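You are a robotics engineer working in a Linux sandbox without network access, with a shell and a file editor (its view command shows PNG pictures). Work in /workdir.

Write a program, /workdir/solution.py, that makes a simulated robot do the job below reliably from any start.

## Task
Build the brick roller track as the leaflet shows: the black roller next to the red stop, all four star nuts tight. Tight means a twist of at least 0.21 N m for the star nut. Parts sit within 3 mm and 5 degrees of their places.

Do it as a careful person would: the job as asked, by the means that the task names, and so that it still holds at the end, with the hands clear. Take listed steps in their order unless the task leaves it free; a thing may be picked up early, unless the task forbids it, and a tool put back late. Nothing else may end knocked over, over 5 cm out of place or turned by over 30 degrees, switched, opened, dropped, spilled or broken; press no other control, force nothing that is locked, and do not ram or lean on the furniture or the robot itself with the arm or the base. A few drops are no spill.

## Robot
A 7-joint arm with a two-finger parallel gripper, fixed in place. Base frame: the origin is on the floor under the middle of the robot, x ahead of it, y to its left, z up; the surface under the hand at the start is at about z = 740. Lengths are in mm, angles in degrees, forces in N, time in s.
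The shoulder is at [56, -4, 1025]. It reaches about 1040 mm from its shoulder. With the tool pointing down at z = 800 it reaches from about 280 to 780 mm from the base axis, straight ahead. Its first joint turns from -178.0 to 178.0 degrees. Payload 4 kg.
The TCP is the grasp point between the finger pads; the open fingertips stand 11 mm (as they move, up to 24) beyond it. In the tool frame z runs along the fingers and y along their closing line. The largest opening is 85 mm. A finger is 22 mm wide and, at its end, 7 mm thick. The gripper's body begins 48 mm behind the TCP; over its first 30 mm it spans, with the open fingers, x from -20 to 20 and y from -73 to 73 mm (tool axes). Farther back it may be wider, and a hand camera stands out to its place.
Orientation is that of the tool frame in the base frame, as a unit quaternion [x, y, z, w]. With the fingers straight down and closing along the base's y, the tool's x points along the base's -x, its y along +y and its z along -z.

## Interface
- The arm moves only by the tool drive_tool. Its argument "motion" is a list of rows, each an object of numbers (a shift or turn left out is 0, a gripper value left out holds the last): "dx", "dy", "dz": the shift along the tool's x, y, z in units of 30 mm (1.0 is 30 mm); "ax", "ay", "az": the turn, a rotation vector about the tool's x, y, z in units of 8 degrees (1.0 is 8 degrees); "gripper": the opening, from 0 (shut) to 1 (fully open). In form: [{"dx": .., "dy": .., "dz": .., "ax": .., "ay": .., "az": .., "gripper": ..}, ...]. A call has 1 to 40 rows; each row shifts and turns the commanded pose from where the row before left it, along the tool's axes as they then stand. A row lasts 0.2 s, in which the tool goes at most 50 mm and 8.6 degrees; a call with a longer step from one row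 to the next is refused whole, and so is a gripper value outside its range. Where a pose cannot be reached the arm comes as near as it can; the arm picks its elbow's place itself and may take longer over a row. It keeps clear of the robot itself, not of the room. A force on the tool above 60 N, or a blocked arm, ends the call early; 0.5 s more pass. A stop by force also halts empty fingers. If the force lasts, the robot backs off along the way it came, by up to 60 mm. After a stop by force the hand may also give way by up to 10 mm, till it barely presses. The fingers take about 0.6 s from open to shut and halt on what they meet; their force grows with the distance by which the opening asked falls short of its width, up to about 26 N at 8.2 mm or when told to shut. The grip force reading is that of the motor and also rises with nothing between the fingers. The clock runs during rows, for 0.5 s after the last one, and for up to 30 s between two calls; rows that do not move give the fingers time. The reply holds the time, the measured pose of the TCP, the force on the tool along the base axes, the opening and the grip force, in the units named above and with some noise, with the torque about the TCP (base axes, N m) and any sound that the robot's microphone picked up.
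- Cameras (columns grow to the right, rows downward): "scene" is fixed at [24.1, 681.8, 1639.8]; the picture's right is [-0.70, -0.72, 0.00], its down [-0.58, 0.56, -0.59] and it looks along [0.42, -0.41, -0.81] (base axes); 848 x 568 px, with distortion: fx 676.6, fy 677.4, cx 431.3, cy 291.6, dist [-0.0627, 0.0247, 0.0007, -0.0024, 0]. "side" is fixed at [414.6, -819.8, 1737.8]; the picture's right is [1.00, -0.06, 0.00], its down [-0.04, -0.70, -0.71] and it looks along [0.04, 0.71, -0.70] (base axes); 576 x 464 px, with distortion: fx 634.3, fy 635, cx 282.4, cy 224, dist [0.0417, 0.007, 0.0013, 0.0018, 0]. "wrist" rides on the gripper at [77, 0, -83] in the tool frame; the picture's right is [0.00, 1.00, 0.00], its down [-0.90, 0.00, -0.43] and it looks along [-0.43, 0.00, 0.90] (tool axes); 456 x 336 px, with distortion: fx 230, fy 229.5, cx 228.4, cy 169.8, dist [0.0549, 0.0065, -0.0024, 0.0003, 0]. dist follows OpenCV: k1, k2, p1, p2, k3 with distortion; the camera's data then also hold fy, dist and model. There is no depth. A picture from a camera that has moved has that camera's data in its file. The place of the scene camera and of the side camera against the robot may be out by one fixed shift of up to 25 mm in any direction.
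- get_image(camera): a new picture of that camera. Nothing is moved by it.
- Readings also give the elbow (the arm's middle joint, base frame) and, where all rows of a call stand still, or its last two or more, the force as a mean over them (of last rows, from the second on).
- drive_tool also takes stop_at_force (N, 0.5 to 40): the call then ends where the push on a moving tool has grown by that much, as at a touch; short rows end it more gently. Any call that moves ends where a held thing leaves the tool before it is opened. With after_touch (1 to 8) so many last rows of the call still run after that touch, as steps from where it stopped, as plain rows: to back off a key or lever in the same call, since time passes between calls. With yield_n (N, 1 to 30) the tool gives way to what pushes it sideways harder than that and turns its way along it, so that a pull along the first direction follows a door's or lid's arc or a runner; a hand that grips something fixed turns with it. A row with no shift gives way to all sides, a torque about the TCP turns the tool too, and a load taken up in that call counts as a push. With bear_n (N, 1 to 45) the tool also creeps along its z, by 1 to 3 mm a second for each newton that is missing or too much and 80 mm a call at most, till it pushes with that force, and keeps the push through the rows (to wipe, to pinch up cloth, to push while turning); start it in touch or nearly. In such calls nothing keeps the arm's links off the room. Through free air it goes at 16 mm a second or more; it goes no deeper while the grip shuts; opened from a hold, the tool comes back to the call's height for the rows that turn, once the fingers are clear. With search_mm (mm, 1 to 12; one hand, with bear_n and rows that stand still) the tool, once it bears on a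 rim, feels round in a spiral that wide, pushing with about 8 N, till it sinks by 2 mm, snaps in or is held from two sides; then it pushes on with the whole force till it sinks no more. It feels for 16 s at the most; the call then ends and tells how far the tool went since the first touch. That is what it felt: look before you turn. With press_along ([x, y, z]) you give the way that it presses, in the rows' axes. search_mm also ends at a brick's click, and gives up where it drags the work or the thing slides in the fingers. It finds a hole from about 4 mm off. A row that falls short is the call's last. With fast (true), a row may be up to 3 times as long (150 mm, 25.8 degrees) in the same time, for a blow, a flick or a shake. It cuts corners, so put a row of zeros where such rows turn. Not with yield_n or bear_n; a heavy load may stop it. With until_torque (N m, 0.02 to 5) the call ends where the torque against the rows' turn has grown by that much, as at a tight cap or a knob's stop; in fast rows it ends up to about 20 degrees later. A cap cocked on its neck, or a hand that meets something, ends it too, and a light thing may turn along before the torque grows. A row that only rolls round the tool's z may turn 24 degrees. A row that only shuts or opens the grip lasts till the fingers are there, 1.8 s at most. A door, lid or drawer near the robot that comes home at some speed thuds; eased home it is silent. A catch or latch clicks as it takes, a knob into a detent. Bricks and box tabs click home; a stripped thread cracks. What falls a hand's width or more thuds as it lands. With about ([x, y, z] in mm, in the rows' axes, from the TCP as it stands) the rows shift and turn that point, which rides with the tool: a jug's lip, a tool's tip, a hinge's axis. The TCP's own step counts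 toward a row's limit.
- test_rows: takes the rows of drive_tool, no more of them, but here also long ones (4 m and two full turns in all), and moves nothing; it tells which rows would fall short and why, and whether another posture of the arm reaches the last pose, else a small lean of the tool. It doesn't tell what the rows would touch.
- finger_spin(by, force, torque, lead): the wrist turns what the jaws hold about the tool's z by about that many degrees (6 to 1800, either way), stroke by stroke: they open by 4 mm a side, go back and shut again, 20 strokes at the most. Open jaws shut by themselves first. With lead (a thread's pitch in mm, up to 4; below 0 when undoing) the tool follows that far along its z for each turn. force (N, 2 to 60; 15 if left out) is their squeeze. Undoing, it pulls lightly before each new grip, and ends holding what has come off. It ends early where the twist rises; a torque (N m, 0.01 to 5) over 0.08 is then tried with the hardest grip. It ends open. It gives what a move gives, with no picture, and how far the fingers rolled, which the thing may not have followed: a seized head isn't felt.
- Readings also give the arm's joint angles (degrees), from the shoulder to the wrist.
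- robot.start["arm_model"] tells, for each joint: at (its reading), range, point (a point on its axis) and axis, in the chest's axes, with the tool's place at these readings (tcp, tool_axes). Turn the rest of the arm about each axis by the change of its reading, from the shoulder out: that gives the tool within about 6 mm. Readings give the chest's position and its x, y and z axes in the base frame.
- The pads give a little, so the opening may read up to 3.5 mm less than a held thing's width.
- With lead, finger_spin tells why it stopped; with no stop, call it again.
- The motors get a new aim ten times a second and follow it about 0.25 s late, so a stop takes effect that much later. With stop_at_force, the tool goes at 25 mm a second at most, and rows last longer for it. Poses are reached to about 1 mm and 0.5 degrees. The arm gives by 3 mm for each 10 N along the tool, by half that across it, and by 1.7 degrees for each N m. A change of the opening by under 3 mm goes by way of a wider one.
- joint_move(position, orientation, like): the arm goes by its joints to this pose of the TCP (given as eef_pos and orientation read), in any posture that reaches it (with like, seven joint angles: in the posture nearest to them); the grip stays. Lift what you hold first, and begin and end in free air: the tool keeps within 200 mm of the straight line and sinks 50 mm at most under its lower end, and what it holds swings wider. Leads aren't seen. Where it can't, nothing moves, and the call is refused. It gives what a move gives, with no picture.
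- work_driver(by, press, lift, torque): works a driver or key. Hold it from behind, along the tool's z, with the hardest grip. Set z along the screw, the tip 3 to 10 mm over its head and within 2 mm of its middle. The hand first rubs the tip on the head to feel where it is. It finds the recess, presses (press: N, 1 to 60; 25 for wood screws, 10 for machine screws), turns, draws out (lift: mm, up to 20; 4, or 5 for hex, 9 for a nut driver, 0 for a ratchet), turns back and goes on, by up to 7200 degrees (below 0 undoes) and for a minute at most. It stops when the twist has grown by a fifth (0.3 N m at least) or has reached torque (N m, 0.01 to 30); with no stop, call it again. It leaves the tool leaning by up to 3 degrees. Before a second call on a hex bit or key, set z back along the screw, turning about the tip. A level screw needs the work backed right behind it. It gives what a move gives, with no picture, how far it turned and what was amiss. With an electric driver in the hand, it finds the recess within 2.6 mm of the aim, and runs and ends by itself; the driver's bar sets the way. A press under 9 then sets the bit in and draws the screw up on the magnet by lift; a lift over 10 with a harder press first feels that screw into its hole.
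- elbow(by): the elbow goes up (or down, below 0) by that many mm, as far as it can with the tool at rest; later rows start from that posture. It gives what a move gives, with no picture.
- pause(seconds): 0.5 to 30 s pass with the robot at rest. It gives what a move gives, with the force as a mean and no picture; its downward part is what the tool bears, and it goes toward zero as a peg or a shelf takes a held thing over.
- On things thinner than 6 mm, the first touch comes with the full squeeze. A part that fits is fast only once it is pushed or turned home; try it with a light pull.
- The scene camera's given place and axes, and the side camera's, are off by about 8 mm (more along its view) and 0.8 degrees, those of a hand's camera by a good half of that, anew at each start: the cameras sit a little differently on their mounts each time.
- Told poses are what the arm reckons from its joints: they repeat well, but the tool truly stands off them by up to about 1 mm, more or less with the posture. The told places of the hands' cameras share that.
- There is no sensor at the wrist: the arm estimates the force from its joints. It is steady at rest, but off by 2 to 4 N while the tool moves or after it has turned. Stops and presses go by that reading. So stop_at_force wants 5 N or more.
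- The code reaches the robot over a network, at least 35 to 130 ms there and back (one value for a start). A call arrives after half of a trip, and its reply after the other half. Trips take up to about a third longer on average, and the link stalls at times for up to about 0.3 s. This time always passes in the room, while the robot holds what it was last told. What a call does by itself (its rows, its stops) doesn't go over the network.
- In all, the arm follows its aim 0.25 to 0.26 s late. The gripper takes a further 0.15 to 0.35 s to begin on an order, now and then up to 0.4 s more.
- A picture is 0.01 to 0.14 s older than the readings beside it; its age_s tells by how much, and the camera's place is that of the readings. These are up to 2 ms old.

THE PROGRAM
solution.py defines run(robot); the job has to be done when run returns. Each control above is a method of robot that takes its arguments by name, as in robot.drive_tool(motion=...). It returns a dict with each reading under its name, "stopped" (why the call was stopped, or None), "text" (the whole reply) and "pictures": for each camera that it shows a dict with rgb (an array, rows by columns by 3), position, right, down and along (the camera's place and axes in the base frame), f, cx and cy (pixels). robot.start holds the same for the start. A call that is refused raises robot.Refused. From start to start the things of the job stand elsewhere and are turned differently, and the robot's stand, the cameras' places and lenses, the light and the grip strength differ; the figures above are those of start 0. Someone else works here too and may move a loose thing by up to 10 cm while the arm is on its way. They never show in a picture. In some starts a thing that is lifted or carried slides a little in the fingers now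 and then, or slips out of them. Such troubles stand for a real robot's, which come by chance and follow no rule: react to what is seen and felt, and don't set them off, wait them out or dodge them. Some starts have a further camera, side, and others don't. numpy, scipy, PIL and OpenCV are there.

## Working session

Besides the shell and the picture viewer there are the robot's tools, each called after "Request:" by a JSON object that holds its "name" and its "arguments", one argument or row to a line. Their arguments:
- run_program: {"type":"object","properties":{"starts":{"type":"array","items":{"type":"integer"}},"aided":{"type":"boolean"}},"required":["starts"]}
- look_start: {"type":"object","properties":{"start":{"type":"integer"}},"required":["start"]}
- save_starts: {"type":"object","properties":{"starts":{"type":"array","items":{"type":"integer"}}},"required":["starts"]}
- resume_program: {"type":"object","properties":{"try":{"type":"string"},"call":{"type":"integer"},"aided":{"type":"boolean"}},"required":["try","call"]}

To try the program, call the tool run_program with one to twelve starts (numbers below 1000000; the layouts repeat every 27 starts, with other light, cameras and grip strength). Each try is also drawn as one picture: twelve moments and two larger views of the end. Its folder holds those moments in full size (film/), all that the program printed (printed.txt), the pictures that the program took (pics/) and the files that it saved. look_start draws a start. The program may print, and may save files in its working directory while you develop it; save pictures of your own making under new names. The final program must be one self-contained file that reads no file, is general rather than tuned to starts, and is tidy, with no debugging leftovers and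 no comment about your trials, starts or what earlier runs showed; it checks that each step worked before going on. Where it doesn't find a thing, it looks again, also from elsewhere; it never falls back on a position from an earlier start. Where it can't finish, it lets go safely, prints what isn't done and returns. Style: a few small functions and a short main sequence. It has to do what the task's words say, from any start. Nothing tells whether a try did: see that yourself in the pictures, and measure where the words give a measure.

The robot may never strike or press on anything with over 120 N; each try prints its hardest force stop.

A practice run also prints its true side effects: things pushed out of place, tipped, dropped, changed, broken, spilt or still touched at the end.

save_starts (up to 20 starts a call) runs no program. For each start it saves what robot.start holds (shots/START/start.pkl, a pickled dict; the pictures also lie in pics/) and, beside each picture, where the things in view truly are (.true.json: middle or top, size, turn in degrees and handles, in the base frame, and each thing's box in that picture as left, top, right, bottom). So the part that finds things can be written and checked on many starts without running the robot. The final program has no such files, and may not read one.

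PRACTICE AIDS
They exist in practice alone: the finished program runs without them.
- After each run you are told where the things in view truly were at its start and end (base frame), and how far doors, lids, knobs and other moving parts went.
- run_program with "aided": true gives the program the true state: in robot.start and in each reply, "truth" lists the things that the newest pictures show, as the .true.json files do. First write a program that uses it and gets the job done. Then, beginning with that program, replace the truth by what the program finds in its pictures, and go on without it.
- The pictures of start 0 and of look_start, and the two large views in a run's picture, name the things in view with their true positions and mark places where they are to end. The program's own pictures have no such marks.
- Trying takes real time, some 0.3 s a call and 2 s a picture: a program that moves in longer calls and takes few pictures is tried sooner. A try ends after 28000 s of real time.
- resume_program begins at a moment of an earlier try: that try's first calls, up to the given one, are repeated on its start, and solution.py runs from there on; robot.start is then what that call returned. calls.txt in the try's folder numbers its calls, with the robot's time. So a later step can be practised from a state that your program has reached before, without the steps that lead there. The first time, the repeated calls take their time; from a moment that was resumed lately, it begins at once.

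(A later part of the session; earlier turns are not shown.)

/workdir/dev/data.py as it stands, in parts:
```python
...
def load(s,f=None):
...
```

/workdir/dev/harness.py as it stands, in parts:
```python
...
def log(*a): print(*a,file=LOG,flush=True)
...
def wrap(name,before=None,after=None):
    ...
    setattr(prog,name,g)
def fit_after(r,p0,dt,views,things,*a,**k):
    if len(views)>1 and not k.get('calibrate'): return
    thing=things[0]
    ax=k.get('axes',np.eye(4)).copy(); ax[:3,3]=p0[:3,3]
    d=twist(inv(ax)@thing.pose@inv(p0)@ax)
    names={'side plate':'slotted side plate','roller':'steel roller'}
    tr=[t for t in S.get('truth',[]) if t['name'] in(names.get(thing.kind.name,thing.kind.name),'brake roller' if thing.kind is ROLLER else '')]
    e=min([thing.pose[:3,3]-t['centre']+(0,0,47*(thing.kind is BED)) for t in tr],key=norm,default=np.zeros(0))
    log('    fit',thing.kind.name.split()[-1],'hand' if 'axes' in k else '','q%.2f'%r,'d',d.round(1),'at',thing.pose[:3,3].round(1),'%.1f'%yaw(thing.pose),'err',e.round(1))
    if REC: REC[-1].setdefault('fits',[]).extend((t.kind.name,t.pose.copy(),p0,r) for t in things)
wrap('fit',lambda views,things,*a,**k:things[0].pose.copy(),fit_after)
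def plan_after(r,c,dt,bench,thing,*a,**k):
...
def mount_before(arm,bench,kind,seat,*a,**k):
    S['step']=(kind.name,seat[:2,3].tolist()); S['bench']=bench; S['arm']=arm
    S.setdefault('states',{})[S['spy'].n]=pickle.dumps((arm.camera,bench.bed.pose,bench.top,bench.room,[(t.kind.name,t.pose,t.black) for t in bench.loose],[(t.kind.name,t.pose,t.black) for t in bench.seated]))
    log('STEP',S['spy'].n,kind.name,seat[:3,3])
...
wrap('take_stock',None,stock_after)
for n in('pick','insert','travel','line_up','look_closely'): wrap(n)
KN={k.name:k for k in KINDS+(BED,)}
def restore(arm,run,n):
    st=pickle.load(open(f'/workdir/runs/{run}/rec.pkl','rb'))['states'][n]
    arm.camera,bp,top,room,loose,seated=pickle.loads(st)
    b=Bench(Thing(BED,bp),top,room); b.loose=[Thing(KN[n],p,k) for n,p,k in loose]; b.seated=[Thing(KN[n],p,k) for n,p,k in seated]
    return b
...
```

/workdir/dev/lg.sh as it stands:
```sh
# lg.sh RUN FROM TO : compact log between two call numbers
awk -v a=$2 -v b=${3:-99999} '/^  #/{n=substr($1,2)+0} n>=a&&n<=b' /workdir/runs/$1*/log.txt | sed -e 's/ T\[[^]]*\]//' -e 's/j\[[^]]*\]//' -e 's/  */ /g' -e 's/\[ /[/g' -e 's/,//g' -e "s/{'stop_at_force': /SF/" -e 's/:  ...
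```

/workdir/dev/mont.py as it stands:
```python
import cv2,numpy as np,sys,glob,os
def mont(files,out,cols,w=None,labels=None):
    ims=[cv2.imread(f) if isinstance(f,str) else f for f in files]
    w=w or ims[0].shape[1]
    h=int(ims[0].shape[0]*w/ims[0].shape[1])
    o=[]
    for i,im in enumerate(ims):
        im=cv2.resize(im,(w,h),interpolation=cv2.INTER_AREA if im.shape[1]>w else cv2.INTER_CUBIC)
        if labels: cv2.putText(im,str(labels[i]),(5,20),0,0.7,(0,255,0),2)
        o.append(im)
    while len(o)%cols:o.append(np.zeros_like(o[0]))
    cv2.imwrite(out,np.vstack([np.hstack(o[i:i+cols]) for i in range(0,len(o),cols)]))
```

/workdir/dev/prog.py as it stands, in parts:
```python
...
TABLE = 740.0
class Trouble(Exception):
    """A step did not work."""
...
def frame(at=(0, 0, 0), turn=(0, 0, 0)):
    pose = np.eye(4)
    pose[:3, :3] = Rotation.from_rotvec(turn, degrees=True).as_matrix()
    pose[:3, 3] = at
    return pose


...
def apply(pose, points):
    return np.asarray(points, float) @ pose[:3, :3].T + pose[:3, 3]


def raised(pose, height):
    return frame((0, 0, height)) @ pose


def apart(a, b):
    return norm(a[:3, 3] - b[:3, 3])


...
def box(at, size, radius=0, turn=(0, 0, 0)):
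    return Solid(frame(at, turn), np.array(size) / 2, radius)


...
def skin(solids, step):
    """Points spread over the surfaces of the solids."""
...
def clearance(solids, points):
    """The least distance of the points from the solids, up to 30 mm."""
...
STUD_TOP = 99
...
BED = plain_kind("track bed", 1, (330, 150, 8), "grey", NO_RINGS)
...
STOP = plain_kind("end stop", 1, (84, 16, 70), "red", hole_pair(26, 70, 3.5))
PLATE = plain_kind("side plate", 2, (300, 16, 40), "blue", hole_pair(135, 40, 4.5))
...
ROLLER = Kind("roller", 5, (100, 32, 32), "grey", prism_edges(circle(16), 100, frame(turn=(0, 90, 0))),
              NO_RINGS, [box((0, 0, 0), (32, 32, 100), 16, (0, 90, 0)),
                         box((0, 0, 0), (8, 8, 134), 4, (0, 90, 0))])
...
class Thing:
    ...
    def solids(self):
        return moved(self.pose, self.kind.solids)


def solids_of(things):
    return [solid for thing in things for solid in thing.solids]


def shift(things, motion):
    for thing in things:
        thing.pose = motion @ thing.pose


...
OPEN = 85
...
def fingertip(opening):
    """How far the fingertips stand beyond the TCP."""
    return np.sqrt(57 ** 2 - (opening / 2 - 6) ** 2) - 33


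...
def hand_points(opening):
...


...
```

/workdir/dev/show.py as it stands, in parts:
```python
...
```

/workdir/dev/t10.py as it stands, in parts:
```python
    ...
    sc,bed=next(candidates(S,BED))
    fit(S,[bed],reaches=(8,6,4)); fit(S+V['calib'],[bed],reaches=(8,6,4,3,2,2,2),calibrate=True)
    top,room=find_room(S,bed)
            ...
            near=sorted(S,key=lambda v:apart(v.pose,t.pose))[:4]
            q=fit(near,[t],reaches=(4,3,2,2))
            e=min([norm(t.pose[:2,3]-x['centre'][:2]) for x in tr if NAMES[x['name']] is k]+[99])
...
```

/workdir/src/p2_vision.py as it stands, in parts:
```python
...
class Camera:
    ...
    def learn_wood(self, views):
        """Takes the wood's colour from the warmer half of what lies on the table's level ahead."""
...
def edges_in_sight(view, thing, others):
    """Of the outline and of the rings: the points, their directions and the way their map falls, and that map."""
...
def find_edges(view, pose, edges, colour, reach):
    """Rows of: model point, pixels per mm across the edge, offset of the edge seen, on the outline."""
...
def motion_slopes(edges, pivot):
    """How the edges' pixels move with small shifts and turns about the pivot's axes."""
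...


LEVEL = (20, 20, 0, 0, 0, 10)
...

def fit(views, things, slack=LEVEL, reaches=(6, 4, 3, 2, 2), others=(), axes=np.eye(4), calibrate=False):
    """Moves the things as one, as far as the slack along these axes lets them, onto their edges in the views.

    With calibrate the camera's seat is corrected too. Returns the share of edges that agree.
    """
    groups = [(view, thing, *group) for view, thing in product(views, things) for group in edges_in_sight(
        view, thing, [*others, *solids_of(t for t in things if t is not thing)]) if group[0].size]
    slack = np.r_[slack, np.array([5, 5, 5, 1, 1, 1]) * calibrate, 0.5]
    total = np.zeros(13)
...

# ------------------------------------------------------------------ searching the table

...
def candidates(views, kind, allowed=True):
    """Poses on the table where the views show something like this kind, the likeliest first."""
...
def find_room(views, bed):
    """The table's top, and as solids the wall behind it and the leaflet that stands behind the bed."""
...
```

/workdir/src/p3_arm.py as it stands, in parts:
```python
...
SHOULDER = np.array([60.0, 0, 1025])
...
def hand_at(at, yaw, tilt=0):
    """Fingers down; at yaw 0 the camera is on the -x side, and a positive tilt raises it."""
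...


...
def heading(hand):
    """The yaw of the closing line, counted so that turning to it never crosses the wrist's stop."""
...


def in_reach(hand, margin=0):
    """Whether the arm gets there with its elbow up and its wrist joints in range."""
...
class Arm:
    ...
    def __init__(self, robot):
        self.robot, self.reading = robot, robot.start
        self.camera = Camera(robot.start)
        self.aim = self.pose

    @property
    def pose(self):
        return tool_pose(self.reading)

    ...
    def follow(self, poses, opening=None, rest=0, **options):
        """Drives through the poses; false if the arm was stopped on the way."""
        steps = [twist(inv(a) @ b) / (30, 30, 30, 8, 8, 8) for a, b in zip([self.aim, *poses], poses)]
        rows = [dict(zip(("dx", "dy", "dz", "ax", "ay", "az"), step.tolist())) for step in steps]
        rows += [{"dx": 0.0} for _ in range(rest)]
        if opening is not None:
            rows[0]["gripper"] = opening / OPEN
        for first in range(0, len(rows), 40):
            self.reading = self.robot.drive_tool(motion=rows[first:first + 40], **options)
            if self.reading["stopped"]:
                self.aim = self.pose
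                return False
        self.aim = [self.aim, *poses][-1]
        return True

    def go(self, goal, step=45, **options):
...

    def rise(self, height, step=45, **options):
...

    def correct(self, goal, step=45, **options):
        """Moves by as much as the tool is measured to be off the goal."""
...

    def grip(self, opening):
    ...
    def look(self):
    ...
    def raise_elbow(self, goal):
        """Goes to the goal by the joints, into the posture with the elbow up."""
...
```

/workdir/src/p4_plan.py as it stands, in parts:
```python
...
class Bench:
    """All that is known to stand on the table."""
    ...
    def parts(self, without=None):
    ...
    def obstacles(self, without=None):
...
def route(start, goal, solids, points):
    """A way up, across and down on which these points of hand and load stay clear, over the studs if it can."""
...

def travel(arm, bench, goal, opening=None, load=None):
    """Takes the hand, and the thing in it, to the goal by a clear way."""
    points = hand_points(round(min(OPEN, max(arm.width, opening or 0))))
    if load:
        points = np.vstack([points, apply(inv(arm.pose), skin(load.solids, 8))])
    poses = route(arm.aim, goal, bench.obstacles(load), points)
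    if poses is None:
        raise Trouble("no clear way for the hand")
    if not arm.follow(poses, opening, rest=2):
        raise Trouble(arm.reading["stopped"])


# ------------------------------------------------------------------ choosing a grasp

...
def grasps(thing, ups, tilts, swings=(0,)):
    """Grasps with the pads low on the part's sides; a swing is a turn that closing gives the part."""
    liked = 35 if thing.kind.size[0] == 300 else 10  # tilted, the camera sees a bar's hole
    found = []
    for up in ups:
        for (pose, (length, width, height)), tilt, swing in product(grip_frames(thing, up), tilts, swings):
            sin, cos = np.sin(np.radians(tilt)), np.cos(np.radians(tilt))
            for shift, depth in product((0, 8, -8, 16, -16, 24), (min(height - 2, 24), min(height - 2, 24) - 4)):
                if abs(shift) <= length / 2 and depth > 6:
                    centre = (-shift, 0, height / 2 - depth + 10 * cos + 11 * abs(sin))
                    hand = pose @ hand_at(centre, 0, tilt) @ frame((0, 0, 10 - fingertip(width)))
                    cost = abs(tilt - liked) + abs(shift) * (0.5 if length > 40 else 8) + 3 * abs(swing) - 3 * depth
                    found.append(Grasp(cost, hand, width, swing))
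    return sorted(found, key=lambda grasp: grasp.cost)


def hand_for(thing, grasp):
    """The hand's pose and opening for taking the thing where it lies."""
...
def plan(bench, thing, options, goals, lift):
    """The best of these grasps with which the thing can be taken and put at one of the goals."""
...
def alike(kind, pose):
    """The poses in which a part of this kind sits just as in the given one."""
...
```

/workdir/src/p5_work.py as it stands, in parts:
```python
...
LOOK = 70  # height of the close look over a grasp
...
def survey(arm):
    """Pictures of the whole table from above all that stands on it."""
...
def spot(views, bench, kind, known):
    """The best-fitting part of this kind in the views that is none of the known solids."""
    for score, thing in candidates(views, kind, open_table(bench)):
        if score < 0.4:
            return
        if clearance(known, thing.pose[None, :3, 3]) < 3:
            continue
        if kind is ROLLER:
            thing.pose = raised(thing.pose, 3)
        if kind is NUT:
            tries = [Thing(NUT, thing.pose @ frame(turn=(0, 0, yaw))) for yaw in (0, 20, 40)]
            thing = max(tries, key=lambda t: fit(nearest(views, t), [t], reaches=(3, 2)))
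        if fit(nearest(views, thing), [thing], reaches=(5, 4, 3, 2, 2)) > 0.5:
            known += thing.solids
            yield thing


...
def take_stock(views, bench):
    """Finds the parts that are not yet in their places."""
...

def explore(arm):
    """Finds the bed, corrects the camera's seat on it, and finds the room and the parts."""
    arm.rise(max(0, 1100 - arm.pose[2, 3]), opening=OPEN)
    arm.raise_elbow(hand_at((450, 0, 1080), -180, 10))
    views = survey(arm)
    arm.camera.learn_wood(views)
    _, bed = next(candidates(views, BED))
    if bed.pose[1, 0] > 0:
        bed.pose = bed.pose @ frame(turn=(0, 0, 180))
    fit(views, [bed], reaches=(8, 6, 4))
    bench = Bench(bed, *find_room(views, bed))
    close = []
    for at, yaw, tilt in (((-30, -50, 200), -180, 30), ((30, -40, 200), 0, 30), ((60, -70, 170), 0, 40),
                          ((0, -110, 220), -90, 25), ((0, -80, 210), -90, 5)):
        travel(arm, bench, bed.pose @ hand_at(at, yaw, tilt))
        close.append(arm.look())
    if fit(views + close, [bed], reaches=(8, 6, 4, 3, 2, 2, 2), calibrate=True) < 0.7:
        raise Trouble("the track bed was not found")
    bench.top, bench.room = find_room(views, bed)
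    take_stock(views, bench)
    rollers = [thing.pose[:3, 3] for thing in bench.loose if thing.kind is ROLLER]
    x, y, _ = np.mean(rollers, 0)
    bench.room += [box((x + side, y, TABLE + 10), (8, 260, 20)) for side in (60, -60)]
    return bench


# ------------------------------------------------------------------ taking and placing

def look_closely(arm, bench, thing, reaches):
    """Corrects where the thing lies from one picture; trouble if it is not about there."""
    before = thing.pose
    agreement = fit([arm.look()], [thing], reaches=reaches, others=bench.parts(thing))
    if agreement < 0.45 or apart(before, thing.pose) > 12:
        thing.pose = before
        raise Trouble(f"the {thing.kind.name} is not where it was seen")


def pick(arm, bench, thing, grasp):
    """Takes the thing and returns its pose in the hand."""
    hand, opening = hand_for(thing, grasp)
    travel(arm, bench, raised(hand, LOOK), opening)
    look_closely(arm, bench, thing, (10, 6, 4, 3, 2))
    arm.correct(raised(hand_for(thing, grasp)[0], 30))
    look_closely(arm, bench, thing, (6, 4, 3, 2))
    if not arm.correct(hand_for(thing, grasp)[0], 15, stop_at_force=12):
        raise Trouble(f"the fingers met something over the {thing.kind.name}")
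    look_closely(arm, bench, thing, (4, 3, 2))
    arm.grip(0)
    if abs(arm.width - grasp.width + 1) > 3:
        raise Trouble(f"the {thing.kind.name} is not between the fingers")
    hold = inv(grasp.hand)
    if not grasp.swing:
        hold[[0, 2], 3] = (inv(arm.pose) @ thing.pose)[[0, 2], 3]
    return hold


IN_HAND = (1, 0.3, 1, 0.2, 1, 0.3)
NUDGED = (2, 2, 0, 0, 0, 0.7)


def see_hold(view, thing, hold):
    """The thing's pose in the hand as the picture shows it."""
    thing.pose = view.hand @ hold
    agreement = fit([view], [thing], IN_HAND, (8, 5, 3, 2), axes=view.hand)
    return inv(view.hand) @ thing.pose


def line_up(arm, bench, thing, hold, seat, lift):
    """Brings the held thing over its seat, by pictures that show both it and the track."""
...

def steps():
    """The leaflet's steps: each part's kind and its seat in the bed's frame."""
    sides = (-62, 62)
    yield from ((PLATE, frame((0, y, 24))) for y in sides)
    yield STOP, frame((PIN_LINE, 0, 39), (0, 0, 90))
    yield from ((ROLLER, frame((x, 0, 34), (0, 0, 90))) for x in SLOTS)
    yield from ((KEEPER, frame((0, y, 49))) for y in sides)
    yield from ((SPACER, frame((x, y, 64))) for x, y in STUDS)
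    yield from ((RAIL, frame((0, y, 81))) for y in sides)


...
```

```bash
cd /workdir; python3 - <<'E'
p='src/p2_vision.py'; s=open(p).read()
old=s[s.index('def fit('):s.index('# ------------------------------------------------------------------ searching')]
new='''def fit(views, thing, slack=LEVEL, reaches=(6, 4, 3, 2, 2), others=(), pivot=None, calibrate=False):
    """Moves the thing, as far as its slack about the pivot lets it, onto its edges in the views.

    With calibrate the camera's seat is corrected too. Returns the share of edges that agree.
    """
    groups = [(view, *group) for view in views for group in edges_in_sight(view, thing, others) if group[0].size]
    pivot = frame(thing.pose[:3, 3]) if pivot is None else pivot
    slack = np.r_[slack, np.array([5, 5, 5, 1, 1, 1]) * calibrate, 0.5]
    total = np.zeros(13)
    for reach in reaches:
        rows = [np.zeros((0, 14))]
        for view, edges, colour in groups:
            found = find_edges(view, thing.pose, edges, colour, reach)
            rows.append(np.c_[motion_slopes(found, pivot), -motion_slopes(found, view.pose), found[:, [7, 6]]])
        rows = np.vstack(rows)
        hit = ~np.isnan(rows[:, 13])
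        if hit.sum() < 10:
            return 0.0
        slopes, offsets, step = rows[hit, :13] * slack, rows[hit, 13], np.zeros(13)
        for tolerance in np.geomspace(reach, reach / 4, 8):
            weighted = slopes.T / (1 + ((offsets - slopes @ step) / tolerance) ** 2) ** 2
            step = np.linalg.solve(weighted @ slopes + np.eye(13), weighted @ offsets - total)
        total[:12] += step[:12]
        change = step * slack
        thing.pose = pivot @ frame(change[:3], change[3:6]) @ inv(pivot) @ thing.pose
        pivot = pivot @ frame(change[:3])
        views[0].camera.mount = views[0].camera.mount @ frame(change[6:9], change[9:12])
    return float((np.abs(offsets - slopes @ step) < 1).sum() / len(hit))


'''
s=s.replace(old,new); open(p,'w').write(s)

p='src/p3_arm.py'; s=open(p).read()
s=s.replace('''        """Drives through the poses; false if the arm was stopped on the way."""''','''        """Drives through the poses; false where a stop that was asked for ended the move."""''')
s=s.replace('''                self.aim = self.pose
                return False
''','''                self.aim = self.pose
                if not options or "left the tool" in self.reading["stopped"]:
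                    raise Trouble(self.reading["stopped"])
                return False
''')
open(p,'w').write(s)

p='src/p4_plan.py'; s=open(p).read()
s=s.replace('''    if not arm.follow(poses, opening, rest=2):
        raise Trouble(arm.reading["stopped"])
''','''    arm.follow(poses, opening, rest=2)
''')
s=s.replace('''    liked = 35 if thing.kind.size[0] == 300 else 10  # tilted, the camera sees a bar's hole
''','')
s=s.replace('''                    cost = abs(tilt - liked) + abs(shift) * (0.5 if length > 40 else 8) + 3 * abs(swing) - 3 * depth
''','''                    x, _, z = apply(inv(hand) @ pose, (15 - length / 2, 0, height / 2))
                    blind = x - 77 > 0.12 * (z + 83)  # the camera would not see the far hole
                    cost = (abs(tilt - 10) / 2 + abs(shift) * (0.7 if length > 40 else 8) + 3 * abs(swing)
                            - 3 * depth + blind * (5 if thing.kind is PLATE else 40))
''')
open(p,'w').write(s)

p='src/p5_work.py'; s=open(p).read()
s=s.replace('[t], reaches','t, reaches').replace('[thing], reaches','thing, reaches').replace('[bed], reaches','bed, reaches')
old=s[s.index('def explore('):s.index('# ------------------------------------------------------------------ taking')]
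new='''def locate_bed(arm, bench, views=(), calibrate=False):
    """Measures the bed from several sides, and takes along what sits on it."""
    views = list(views)
    for at, yaw, tilt in (((30, -40, 200), 0, 30), ((60, -70, 170), 0, 40), ((0, -110, 220), -90, 25),
                          ((0, -80, 210), -90, 5), ((-30, -50, 200), -180, 30)):
        pose = bench.bed.pose @ hand_at(at, yaw, tilt)
        if in_reach(pose, 2):
            travel(arm, bench, pose, OPEN)
            views.append(arm.look())
    before = bench.bed.pose
    if fit(views, bench.bed, LEVEL, (8, 6, 4, 3, 2, 2, 2), bench.parts(bench.bed), calibrate=calibrate) < 0.6:
        raise Trouble("the track bed was not found")
    shift(bench.seated, bench.bed.pose @ inv(before))


def explore(arm):
    """Finds the bed, corrects the camera's seat on it, and finds the room and the parts."""
    arm.rise(max(0, 1100 - arm.pose[2, 3]), opening=OPEN)
    arm.raise_elbow(hand_at((450, 0, 1080), -180, 10))
    views = survey(arm)
    arm.camera.learn_wood(views)
    _, bed = next(candidates(views, BED))
    if bed.pose[1, 0] > 0:
        bed.pose = bed.pose @ frame(turn=(0, 0, 180))
    fit(views, bed, reaches=(8, 6, 4))
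    bench = Bench(bed, *find_room(views, bed))
    locate_bed(arm, bench, views, calibrate=True)
    bench.top, bench.room = find_room(views, bed)
    take_stock(views, bench)
    rollers = [thing.pose[:3, 3] for thing in bench.loose if thing.kind is ROLLER]
    x, y, _ = np.mean(rollers, 0)
    bench.room += [box((x + side, y, TABLE + 10), (8, 260, 20)) for side in (60, -60)]
    return bench


'''
s=s.replace(old,new)
old=s[s.index('def look_closely('):s.index('def steps(')]
new='''def look_closely(arm, bench, thing, reaches):
    """Corrects where the thing lies from one picture; trouble if it is not about there."""
    before = thing.pose
    agreement = fit([arm.look()], thing, reaches=reaches, others=bench.parts(thing))
    if agreement < 0.45 or apart(before, thing.pose) > 12:
        thing.pose = before
        raise Trouble(f"the {thing.kind.name} is not where it was seen")


def pick(arm, bench, thing, grasp):
    """Takes the thing into the hand."""
    hand, opening = hand_for(thing, grasp)
    travel(arm, bench, raised(hand, LOOK), opening)
    look_closely(arm, bench, thing, (10, 6, 4, 3, 2))
    arm.correct(raised(hand_for(thing, grasp)[0], 30))
    look_closely(arm, bench, thing, (6, 4, 3, 2))
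    if not arm.correct(hand_for(thing, grasp)[0], 15, stop_at_force=12):
        raise Trouble(f"the fingers met something over the {thing.kind.name}")
    look_closely(arm, bench, thing, (4, 3, 2))
    arm.grip(0)
    if abs(arm.width - grasp.width + 1) > 3:
        raise Trouble(f"the {thing.kind.name} is not between the fingers")
    arm.load, arm.hold = thing, inv(grasp.hand)
    if not grasp.swing:
        arm.hold[[0, 2], 3] = (inv(arm.pose) @ thing.pose)[[0, 2], 3]
    arm.rise(40, 15, rest=2)
    see_hold(arm)


def see_hold(arm):
    """Looks how far the load has sunk or swung between the pads, and returns the picture."""
    view, thing = arm.look(), arm.load
    thing.pose = arm.pose @ arm.hold
    pads = frame(apply(arm.pose, (0, 0, fingertip(arm.width) - 10)), (0, 0, heading(arm.pose)))
    if thing.kind is not ROLLER and fit([view], thing, (0.1, 0, 2, 0, 2, 0), (10, 6, 4, 2), pivot=pads) > 0.3:
        arm.hold = inv(arm.pose) @ thing.pose
    thing.pose = arm.pose @ arm.hold
    return view


def load_offsets(arm, goal):
    """How far the two ends of the load are from where they would be at the goal."""
    ends = np.array([(1, 0, 0), (-1, 0, 0)]) * max(0, arm.load.kind.size[0] / 2 - 15)
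    return apply(arm.pose @ arm.hold, ends) - apply(goal, ends)


def entry_height(kind, seat):
    """How far over its seat a part is just clear of the studs, pins or slots that take it."""
    if kind is STOP:
        return 20
    if kind is ROLLER:
        return 14
    return STUD_TOP - seat[2, 3] + kind.size[2] / 2


def line_up(arm, bench, seat, lift):
    """Brings the load over its seat."""
    view, bed = see_hold(arm), Thing(BED, bench.bed.pose)
    fit([view], bed, (0.2, 0.2, 0, 0, 0, 0.05), (3, 2), bench.parts(bench.bed))
    goal = raised(bed.pose @ seat, lift)
    for _ in range(5):
        if norm(load_offsets(arm, goal) * (1, 1, 0.4), axis=1).max() < 0.7:
            break
        arm.correct(goal @ inv(arm.hold))


def enter(arm, bench, seat):
    """Lowers the load a little way onto its studs or pins or into its slots, till both ends have gone in."""
    entry = entry_height(arm.load.kind, seat)
    for _ in range(5):
        line_up(arm, bench, seat, entry + 4)
        above = arm.aim
        arm.rise(-12, 4, rest=2, stop_at_force=12)
        see_hold(arm)
        if load_offsets(arm, bench.bed.pose @ seat)[:, 2].max() < entry - 4:
            return
        arm.go(above, 4, rest=2)
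    raise Trouble(f"the {arm.load.kind.name} does not go onto its seat")


def press_home(arm, bench, seat):
    """Lowers the load till it rests, and checks that this is on its seat."""
    goal = bench.bed.pose @ seat
    for _ in range(3):
        arm.rise(-load_offsets(arm, goal)[:, 2].mean() - 3, 15, rest=2, stop_at_force=15)
        if load_offsets(arm, goal)[:, 2].mean() > 2:
            see_hold(arm)
        if norm(load_offsets(arm, goal).mean(0)) < 3:
            return
    raise Trouble(f"the {arm.load.kind.name} does not go down")


def draw_bed_forward(arm, bench):
    """Slides the bed by the plate in the hand away from the leaflet, as far as the rack and the parts allow."""
    around = bench.room[2:] + solids_of(thing for thing in bench.loose if thing is not arm.load)
    points = skin(bench.bed.solids[:1], 5)
    way = next((d for d in range(30) if clearance(around, points - (d + 1, 0, 0)) < 4), 30)
    start = arm.pose[:3, 3]
    for _ in range(3):
        left = way - (start - arm.pose[:3, 3])[0]
        if left > 1.5 and norm(arm.reading["wrist_force"]) < 30:
            arm.go(frame((-left, 0, 0)) @ arm.aim, 4, rest=2)
    shift(bench.track, frame((arm.pose[:3, 3] - start) * (1, 1, 0)))


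def let_go(arm, lift):
    arm.go(arm.pose)
    arm.grip(arm.width + 8)
    arm.load = None
    arm.rise(lift, rest=2)


def mount(arm, bench, kind, seat, black=False):
    things = [t for t in bench.loose if t.kind is kind and t.black == black]
    thing = min(things, key=lambda t: norm(t.pose[:3, 3] - SHOULDER))
    lift = entry_height(kind, seat) + 10
    found = plan(bench, thing, grasps(thing, [thing.pose[2, :3]], range(0, 61, 5)), alike(kind, bench.bed.pose @ seat), lift)
    if not found:
        raise Trouble("no grasp")
    grasp, goal = found
    seat = inv(bench.bed.pose) @ goal
    pick(arm, bench, thing, grasp)
    travel(arm, bench, raised(goal, lift) @ inv(arm.hold))
    enter(arm, bench, seat)
    press_home(arm, bench, seat)
    if not bench.seated:
        draw_bed_forward(arm, bench)
    let_go(arm, max(lift, 60))
    thing.pose = bench.bed.pose @ seat
    bench.loose.remove(thing)
    bench.seated.append(thing)
    if len(bench.seated) == 1:
        locate_bed(arm, bench)


'''
s=s.replace(old,new); open(p,'w').write(s)

p='src/p4_plan.py'; s=open(p).read()
old=s[s.index('def travel('):s.index('# ------------------------------------------------------------------ choosing')]
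new='''def travel(arm, bench, goal, opening=None):
    """Takes the hand and its load to the goal by a clear way."""
    points = hand_points(round(min(OPEN, max(arm.width, opening or 0))))
    if arm.load:
        points = np.vstack([points, apply(arm.hold, skin(arm.load.kind.solids, 8))])
    poses = route(arm.aim, goal, bench.obstacles(arm.load), points)
    if poses is None:
        raise Trouble("no clear way for the hand")
    arm.follow(poses, opening, rest=2)


'''
s=s.replace(old,new); open(p,'w').write(s)
p='src/p3_arm.py'; s=open(p).read()
s=s.replace('''        self.aim = self.pose

    @property
    def pose''','''        self.aim = self.pose
        self.load = self.hold = None  # the thing in the hand, and its pose in the tool's frame

    @property
    def pose''')
open(p,'w').write(s)

p='dev/harness.py'; s=open(p).read()
s=s.replace("def fit_after(r,p0,dt,views,things,*a,**k):","def fit_after(r,p0,dt,views,thing,*a,**k):").replace("    if len(views)>1 and not k.get('calibrate'): return\n    thing=things[0]\n","    if len(views)>1 and thing.kind is not BED: return\n")
s=s.replace("ax=k.get('axes',np.eye(4)).copy(); ax[:3,3]=p0[:3,3]","ax=k.get('pivot',frame(p0[:3,3]))").replace("'axes' in k","'pivot' in k")
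s=s.replace(".extend((t.kind.name,t.pose.copy(),p0,r) for t in things)",".append((thing.kind.name,thing.pose.copy(),p0,r))").replace("lambda views,things,*a,**k:things[0].pose.copy()","lambda views,thing,*a,**k:thing.pose.copy()")
s=s.replace("for n in('pick','insert','travel','line_up','look_closely'): wrap(n)","""def off_after(r,c,dt,arm,bench,seat,*a): log('    off',load_offsets(arm,bench.bed.pose@seat).round(1).tolist(),'defl',(arm.pose[:3,3]-arm.aim[:3,3]).round(1))
for n in('line_up','enter','press_home'): wrap(n,None,off_after)
for n in('pick','travel','look_closely'): wrap(n)""")
s=s.replace("    b=Bench(Thing","    S['arm']=arm\n    b=Bench(Thing")
open(p,'w').write(s)
E
sh dev/build.sh; cd dev;  sed -i 's/fit(S,\[bed\]/fit(S,bed/; s/\],\[bed\],/],bed,/; s/fit(near,\[t\],/fit(near,t,/' t10.py; python3 t10.py 0
```

```text
0 pla 77/82(0.7) 61/82(0.7) [27/26] rai 88/95(0.1) 77/92(0.5) [31/35] sto 64/83(0.3) [] bar 96/77(1.1) 91/83(1.0) [34/32] rol 89/77(0.5) 88/85(0.4) 87/83(0.7) 76/86(0.2) 73/83(0.1) [62/39] spa 75/82(1.5) 73/80(0.2) 72/79 64/71(1.3) [] nut 88/56 79/65 76/68 74/56 []
```

Request:
{"name": "run_program", "arguments": {
  "starts": [0],
  "aided": true
}}

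```text
start 0: the program ran to its end; ended at 494 s after 349 calls; force stops 0; side effects: none; picture: runs/018_start0/film.png
truly, at the start (base frame, mm): track bed middle [578.0, 250.0, 791.0], turned -90.0 degrees; slotted side plate middle [518.0, 489.0, 760.0], turned -1.0 degrees; keeper bar middle [545.0, 537.0, 745.0], turned -2.0 degrees; guide rail middle [519.0, 590.0, 747.0], turned 0.0 degrees; slotted side plate middle [494.0, 35.0, 760.0], turned -2.0 degrees; keeper bar middle [491.0, -34.0, 745.0], turned -3.0 degrees; guide rail middle [541.0, -90.0, 747.0], turned -3.0 degrees; steel roller middle [405.0, 251.0, 759.0], turned -90.0 degrees; steel roller middle [405.0, 199.0, 759.0], turned -90.0 degrees; steel roller middle [405.0, 147.0, 759.0], turned -90.0 degrees; steel roller middle [405.0, 354.0, 759.0], turned -90.0 degrees; brake roller middle [405.0, 303.0, 759.0], turned -90.0 degrees; end stop middle [438.0, 91.0, 775.0], turned -101.0 degrees; spacer middle [719.0, 633.0, 750.0], turned -98.0 degrees; spacer middle [334.0, 89.0, 750.0], turned 170.0 degrees; spacer middle [435.0, 660.0, 750.0], turned 53.0 degrees
truly, at the end (base frame, mm): track bed middle [561.0, 250.0, 791.0], turned -91.0 degrees; slotted side plate middle [624.0, 249.0, 768.0], turned 89.0 degrees; keeper bar middle [624.0, 250.0, 793.0], turned 89.0 degrees; guide rail middle [623.0, 249.0, 825.0], turned 89.0 degrees; slotted side plate middle [500.0, 251.0, 768.0], turned 89.0 degrees; keeper bar middle [500.0, 251.0, 793.0], turned 89.0 degrees; guide rail middle [500.0, 251.0, 825.0], turned 89.0 degrees; steel roller middle [564.0, 302.0, 778.0], turned -91.0 degrees; steel roller middle [562.0, 251.0, 778.0], turned -91.0 degrees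; steel roller middle [562.0, 198.0, 778.0], turned -91.0 degrees; steel roller middle [564.0, 354.0, 778.0], turned -91.0 degrees; brake roller middle [562.0, 146.0, 778.0], turned 89.0 degrees; end stop middle [561.0, 109.0, 783.0], turned -91.0 degrees; spacer middle [623.0, 114.0, 808.0], turned -129.0 degrees; spacer middle [498.0, 116.0, 808.0], turned 81.0 degrees; spacer middle [501.0, 385.0, 808.0], turned -38.0 degrees
cpu 17
```

```bash
cd /workdir; cat > dev/sm.sh <<'E'
# per-step summary of a run
grep -E "^STEP|plan|  off|TROUBLE|stopped" /workdir/runs/$1*/log.txt | sed -e 's/ T\[[^]]*\]//' -e 's/j\[[^]]*\]//' -e 's/  */ /g' -e 's/,//g' -e 's/\[ /[/g' -e 's/: the force on the tool.*//' -e "s/{'stop_at_force': /SF/" -e 's/ hold .*//' -e 's/plan [0-9.]*s [a-z ]*//' | awk '/^STEP/{printf "\n%s",$0;next}{printf " |%s",$0}' | cut -c1-${2:-420}; echo
E
sh dev/sm.sh 018
```

```text
STEP 31 side plate [0. -62. 24.] | [493.35 36.11 760. ] cost -62 tilt -0/-0 swing 0 head -182/-90 | off [[0.2 -0.2 99.4] [1.1 -0.2 98.8]] defl [0.6 -0.1 0.1] | off [[-0.3 -0.8 89.4] [0.6 -0.9 81.0]] defl [0.1 -0.5 -0.5] | off [[0.5 -0.9 1.3] [0.6 -1.0 -6.0]] defl [0.5 -0.7 0.1]
STEP 66 side plate [0. 62. 24.] | [518.27 489.67 760. ] cost -67 tilt 10/10 swing 0 head -1/-271 | off [[0.0 -0.3 99.7] [-0.3 -0.3 99.6]] defl [-0.2 -0.3 0.6] | off [[-0.1 -0.6 89.9] [0.3 -0.7 84.9]] defl [0.1 -0.5 -0.7] | off [[0.4 0.3 5.5] [0.8 0.1 -4.0]] defl [0.6 0.4 15. ]
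STEP 89 end stop [142. 0. 39.] | [437.87 91.47 775. ] cost -72 tilt 10/10 swing 0 head -191/-181 | off [[0.1 0.3 23.9] [0.1 0.4 23.6]] defl [0.3 0.4 -0.2] | off [[-0.4 -0.3 12.1] [-0.4 -0.3 12.0]] defl [-0.4 -0.2 -0.1] | off [[-0.2 0.4 0.3] [-0.2 0.4 -0.0]] defl [-0. 0.5 3. ]
STEP 107 roller [104. 0. 34.] | [404.57 303.59 759. ] cost -60 tilt 10/9 swing 0 head -181/-1 | off [[-0.2 -0.5 18.2] [-0.2 -0.5 18.4]] defl [-0.2 -0.5 0.3] | off [[-0.3 -0.5 5.9] [-0.3 -0.3 6.0]] defl [-0.3 -0.4 -0.1] | off [[-0.2 -0.4 0.1] [-0.2 -0.4 -0.1]] defl [-0.1 -0.3 2.9]
STEP 125 roller [52. 0. 34.] | [404.48 147.81 759. ] cost -72 tilt 10/10 swing 0 head -181/-181 | off [[-0.5 -0.1 17.4] [-0.5 0.0 17.4]] defl [-0.5 -0. -0.6] | off [[0.2 -0.2 5.9] [0.2 -0.1 5.9]] defl [0.2 -0.1 -0.1] | off [[0.4 -0.6 0.1] [0.4 -0.4 -0.1]] defl [0.3 -0.5 2.9]
STEP 143 roller [0. 0. 34.] | [404.7 199.76 759. ] cost -72 tilt 10/10 swing 0 head -180/-181 | off [[-0.1 0.3 18.2] [-0.1 0.5 18.2]] defl [-0.1 0.4 0.2] | off [[-0.0 0.1 5.5] [-0.0 0.1 5.5]] defl [-0. 0.1 -0.5] | off [[0.3 0.2 0.2] [0.3 0.2 0.0]] defl [0.3 0.2 2.6]
STEP 161 roller [-52. 0. 34.] | [404.8 251.5 759. ] cost -72 tilt 10/10 swing 0 head -180/-181 | off [[0.6 -0.1 18.0] [0.6 0.1 18.3]] defl [0.7 0.2 0.2] | off [[0.5 -0.3 5.3] [0.5 -0.3 5.7]] defl [0.6 -0.1 -0.5] | off [[1.5 -0.3 0.0] [1.5 -0.1 0.2]] defl [1.6 -0. 2.6]
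STEP 180 roller [-104. 0. 34.] | [404.87 354.1 759. ] cost -72 tilt 10/10 swing 0 head -180/-181 | off [[0.7 -0.3 18.2] [0.7 -0.1 18.0]] defl [0.6 -0. 0.1] | off [[0.8 0.1 5.6] [0.8 0.1 5.4]] defl [0.7 0.3 -0.5] | off [[1.1 0.0 0.1] [1.1 0.1 -0.1]] defl [1. 0.2 2.5]
STEP 199 keeper bar [0. -62. 49.] | [491.19 -33.23 745. ] cost 3 tilt 30/30 swing 0 head -183/-91 | off [[-0.3 -0.2 60.0] [0.1 -0.2 58.9]] defl [-0.2 -0. 0.4] | off [[0.3 0.0 48.5] [0.7 -0.0 46.7]] defl [0.4 0.2 0.3] | off [[0.7 0.3 1.1] [0.7 0.3 0.2]] defl [0.6 0.4 4. ]
STEP 217 keeper bar [0. 62. 49.] | [544.15 537.99 745. ] cost -0 tilt 35/35 swing 0 head -182/-91 | off [[-0.3 0.4 60.0] [0.3 0.3 58.8]] defl [0.1 0.5 0.4] | off [[-0.1 0.3 48.0] [0.5 0.2 46.8]] defl [0.3 0.4 0.3] | off [[0.2 0.5 1.0] [0.8 0.4 -0.2]] defl [0.6 0.6 3.7]
STEP 239 spacer [135. -62. 64.] | [333.47 88.94 750. ] cost -54 tilt 10/10 swing 0 head -300/-31 | off [[0.4 -0.2 49.3] [0.4 -0.2 49.3]] defl [0.3 -0.1 0.3] | off [[0.2 -0.1 36.9] [0.2 -0.1 36.9]] defl [0.1 -0. 0.3] | off [[0.2 -0.7 -0.0] [0.2 -0.7 -0.0]] defl [0.1 -0.6 3.3]
STEP 257 spacer [-135. 62. 64.] | [572.62 -249.01 750. ] cost -54 tilt 10/10 swing 0 head -360/-91 | off [[0.1 -0.8 49.3] [0.1 -0.8 49.3]] defl [0.1 -0.6 0.3] | off [[-0.1 -0.0 37.2] [-0.1 -0.0 37.2]] defl [-0.1 0.1 0.3] | off [[0.5 -0.1 -0.2] [0.5 -0.1 -0.2]] defl [0.5 -0. 3.1]
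STEP 276 spacer [-135. -62. 64.] | [434.79 661.24 750. ] cost -54 tilt 10/10 swing 0 head -139/-231 | off [[0.5 0.2 48.4] [0.5 0.2 48.4]] defl [0.5 0.2 -0.6] | off [[0.7 -0.3 36.6] [0.7 -0.3 36.6]] defl [0.7 -0.3 -0.6] | off [[0.5 -0.2 0.4] [0.5 -0.2 0.4]] defl [0.6 -0.2 2.7]
STEP 294 spacer [135. 62. 64.] | [718.1 635.1 750. ] cost -39 tilt 40/40 swing 0 head -140/-171 | off [[0.3 -0.3 48.3] [0.3 -0.3 48.3]] defl [0.2 -0.3 -0.7] | off [[0.1 -0.5 36.6] [0.1 -0.5 36.6]] defl [0.1 -0.5 -0.5] | off [[0.3 -0.8 0.8] [0.3 -0.8 0.8]] defl [0.2 -0.8 3.2]
STEP 313 guide rail [0. -62. 81.] | [540.31 -90. 747. ] cost -12 tilt 35/35 swing 0 head -184/-91 | off [[-0.0 0.0 29.5] [0.2 0.0 29.4]] defl [-0. 0.1 0.4] | off [[-0.1 0.5 18.4] [0.1 0.5 17.5]] defl [-0.1 0.6 0.4] | off [[0.1 0.4 1.6] [0.3 0.4 0.7]] defl [0.1 0.5 4.6]
STEP 331 guide rail [0. 62. 81.] | [517.87 590.72 747. ] cost -18 tilt 45/45 swing 0 head -180/-91 | off [[0.2 -0.1 29.1] [-0.6 -0.1 29.1]] defl [-0.3 -0. 0.1] | off [[0.6 -0.0 17.3] [-0.2 -0.0 16.3]] defl [0.1 -0. 0.2] | off [[0.4 0.5 -0.2] [-0.2 0.5 -1.5]] defl [-0. 0.5 2.3]
```

View /workdir/runs/018_start0/film.png

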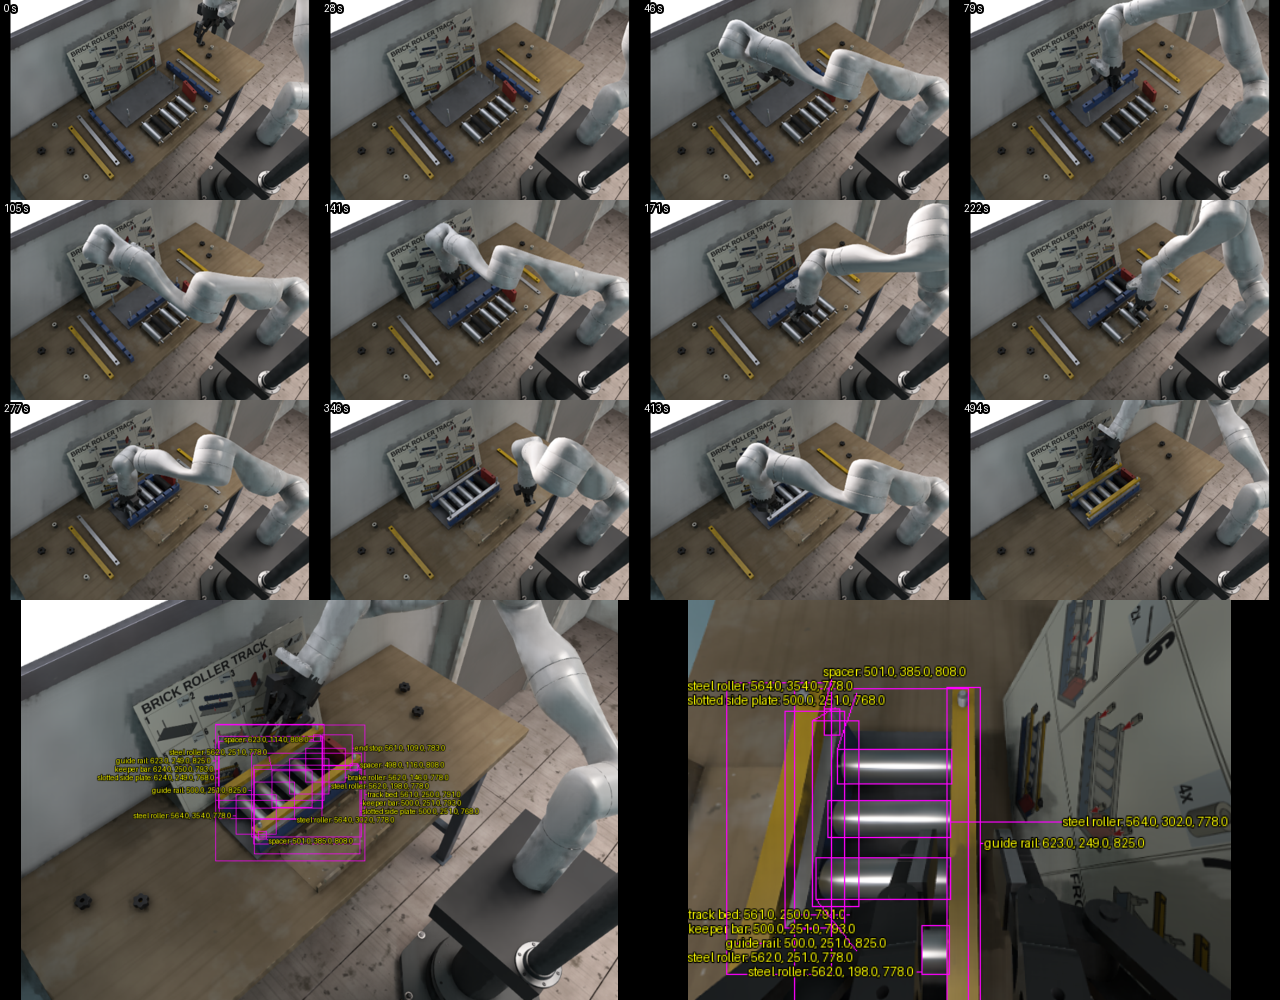

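```bash
cd /workdir/dev; sh lg.sh 018 37 52; sh lg.sh 018 72 89; python3 show.py 018 40 47 75 81 
```

```text
 #38 1 t66 [492.6 34.8 780.1] F[1.8 0.8 1.5] w16.0 
 #39 5 t67 [493.4 34.2 819.7] F[3.2 0.7 -5.3] w16.0 
 fit plate hand q0.40 d [-0. -0. 0.6 -0. 0.1 0. ] at [493.5 34.3 800.3] 178.1 err [-0.5 0.3 1.3]
 #41 17 t71 [516.2 250.2 892.8] F[3.2 1.4 -4.9] w16.0 
 fit plate hand q0.33 d [-0. -0. -2. 0. -2.3 0. ] at [516.1 250.1 871.4] -90.2 err [0.1 -0.9 -1.6]
 fit bed q1.00 d [0. 0. 0. 0. 0. 0.] at [577.9 250.5 744. ] -90.0 err [-0.1 0.5 0. ]
 #43 3 t72 [516.2 249.6 888.8] F[4.4 2.3 -7.5] w16.0 
 #44 3 t74 [516.3 249.3 888.5] F[5.3 1.0 -7.1] w16.0 
 #45 3 t75 [515.0 250.4 888.8] F[4.1 0.7 -6.2] w16.0 
 #46 3 t76 [516.3 249.4 887.9] F[2.9 -0.7 -5.7] w16.0 
 #47 3 t77 [516.5 249.6 888.5] F[3.5 -0.4 -6.3] w16.0 
 off [[0.2 -0.2 99.4] [1.1 -0.2 98.8]] defl [0.6 -0.1 0.1]
 #48 6 t79 [516.0 249.2 875.9] F[-1.2 -2.1 -2.7] w16.0 SF12} 
 fit plate hand q0.31 d [0. 0. -1.3 -0. -1.4 0. ] at [516. 249.6 853.2] -90.2 err [0. -1.4 -1.8]
 off [[-0.3 -0.8 89.4] [0.6 -0.9 81.0]] defl [0.1 -0.5 -0.5]
 #50 8 t84 [516.4 249.0 788.4] F[-0.2 0.7 -2.7] w16.0 SF15} 
 off [[0.5 -0.9 1.3] [0.6 -1.0 -6.0]] defl [0.5 -0.7 0.1]
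 #51 7 t86 [509.0 248.6 791.8] F[12.7 0.6 -1.9] w16.0 
 #52 5 t87 [500.5 248.8 793.1] F[16.3 -1.4 -1.6] w16.0 
 #73 1 t119 [520.3 489.6 781.3] F[2.0 -2.9 1.0] w16.0 
 #74 5 t121 [519.9 489.8 820.5] F[-0.4 0.3 -2.7] w16.0 
 fit plate hand q0.22 d [0. -0. 1.3 -0. 1.6 0. ] at [516.9 489.9 800.5] 178.9 err [-0.1 -0.1 1.5]
 #76 40 t130 [399.9 156.5 899.9] F[-0.8 0.5 -4.6] w16.0 
 #77 13 t133 [623.4 252.2 892.7] F[-1.5 0.5 -4.6] w16.0 
 fit plate hand q0.40 d [-0. 0. 1.2 0. 1.2 0. ] at [623.4 249.4 872.6] -90.4 err [0.4 -0.6 1.6]
 fit bed q0.00 d [0. 0. 0. 0. 0. -0.] at [561.3 250.1 744. ] -90.5 err [0.3 0.1 0. ]
 #79 3 t134 [623.1 251.7 887.8] F[-2.7 0.3 -3.6] w16.0 
 off [[0.0 -0.3 99.7] [-0.3 -0.3 99.6]] defl [-0.2 -0.3 0.6]
 #80 6 t136 [623.4 251.5 874.5] F[2.5 -2.0 -4.1] w16.0 SF12} 
 fit plate hand q0.33 d [-0. -0. 1. -0. 0.9 0. ] at [623.4 248.9 855.4] -90.6 err [0.4 -1.1 2.4]
 off [[-0.1 -0.6 89.9] [0.3 -0.7 84.9]] defl [0.1 -0.5 -0.7]
 #82 9 t141 [622.9 251.9 789.8] F[-1.9 -2.3 4.9] w16.0 SF15} 
 fit plate hand q0.35 d [0. 0. 0.5 -0. 0.8 -0. ] at [622.9 249.2 771.2] -90.6 err [-0.1 -0.8 3.2]
 #84 3 t142 [622.9 251.9 789.8] F[-5.7 -3.6 14.4] w16.0 SF15} 
 fit plate hand q0.40 d [-0. 0. 0. -0. 0.3 0. ] at [622.9 249.1 771.2] -90.6 err [-0.1 -0.9 3.2]
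 #86 3 t144 [623.9 252.4 787.3] F[-6.9 -5.3 19.4] w16.0 SF15} 
 off [[0.4 0.3 5.5] [0.8 0.1 -4.0]] defl [0.6 0.4 15. ]
 #87 1 t144 [623.9 252.4 787.3] F[-0.5 -2.5 -3.0] w16.0 
 #88 1 t146 [624.0 252.5 787.5] F[-0.1 -1.6 -1.3] w23.7 
 #89 5 t147 [623.3 252.2 891.9] F[-1.0 -3.3 -1.7] w23.7 
STEP 89 end stop [142. 0. 39.]
 plan 0.0s end stop [437.87 91.47 775. ] cost -72 tilt 10/10 swing 0 head -191/-181 hold [-3.95 0. 36.38]
```

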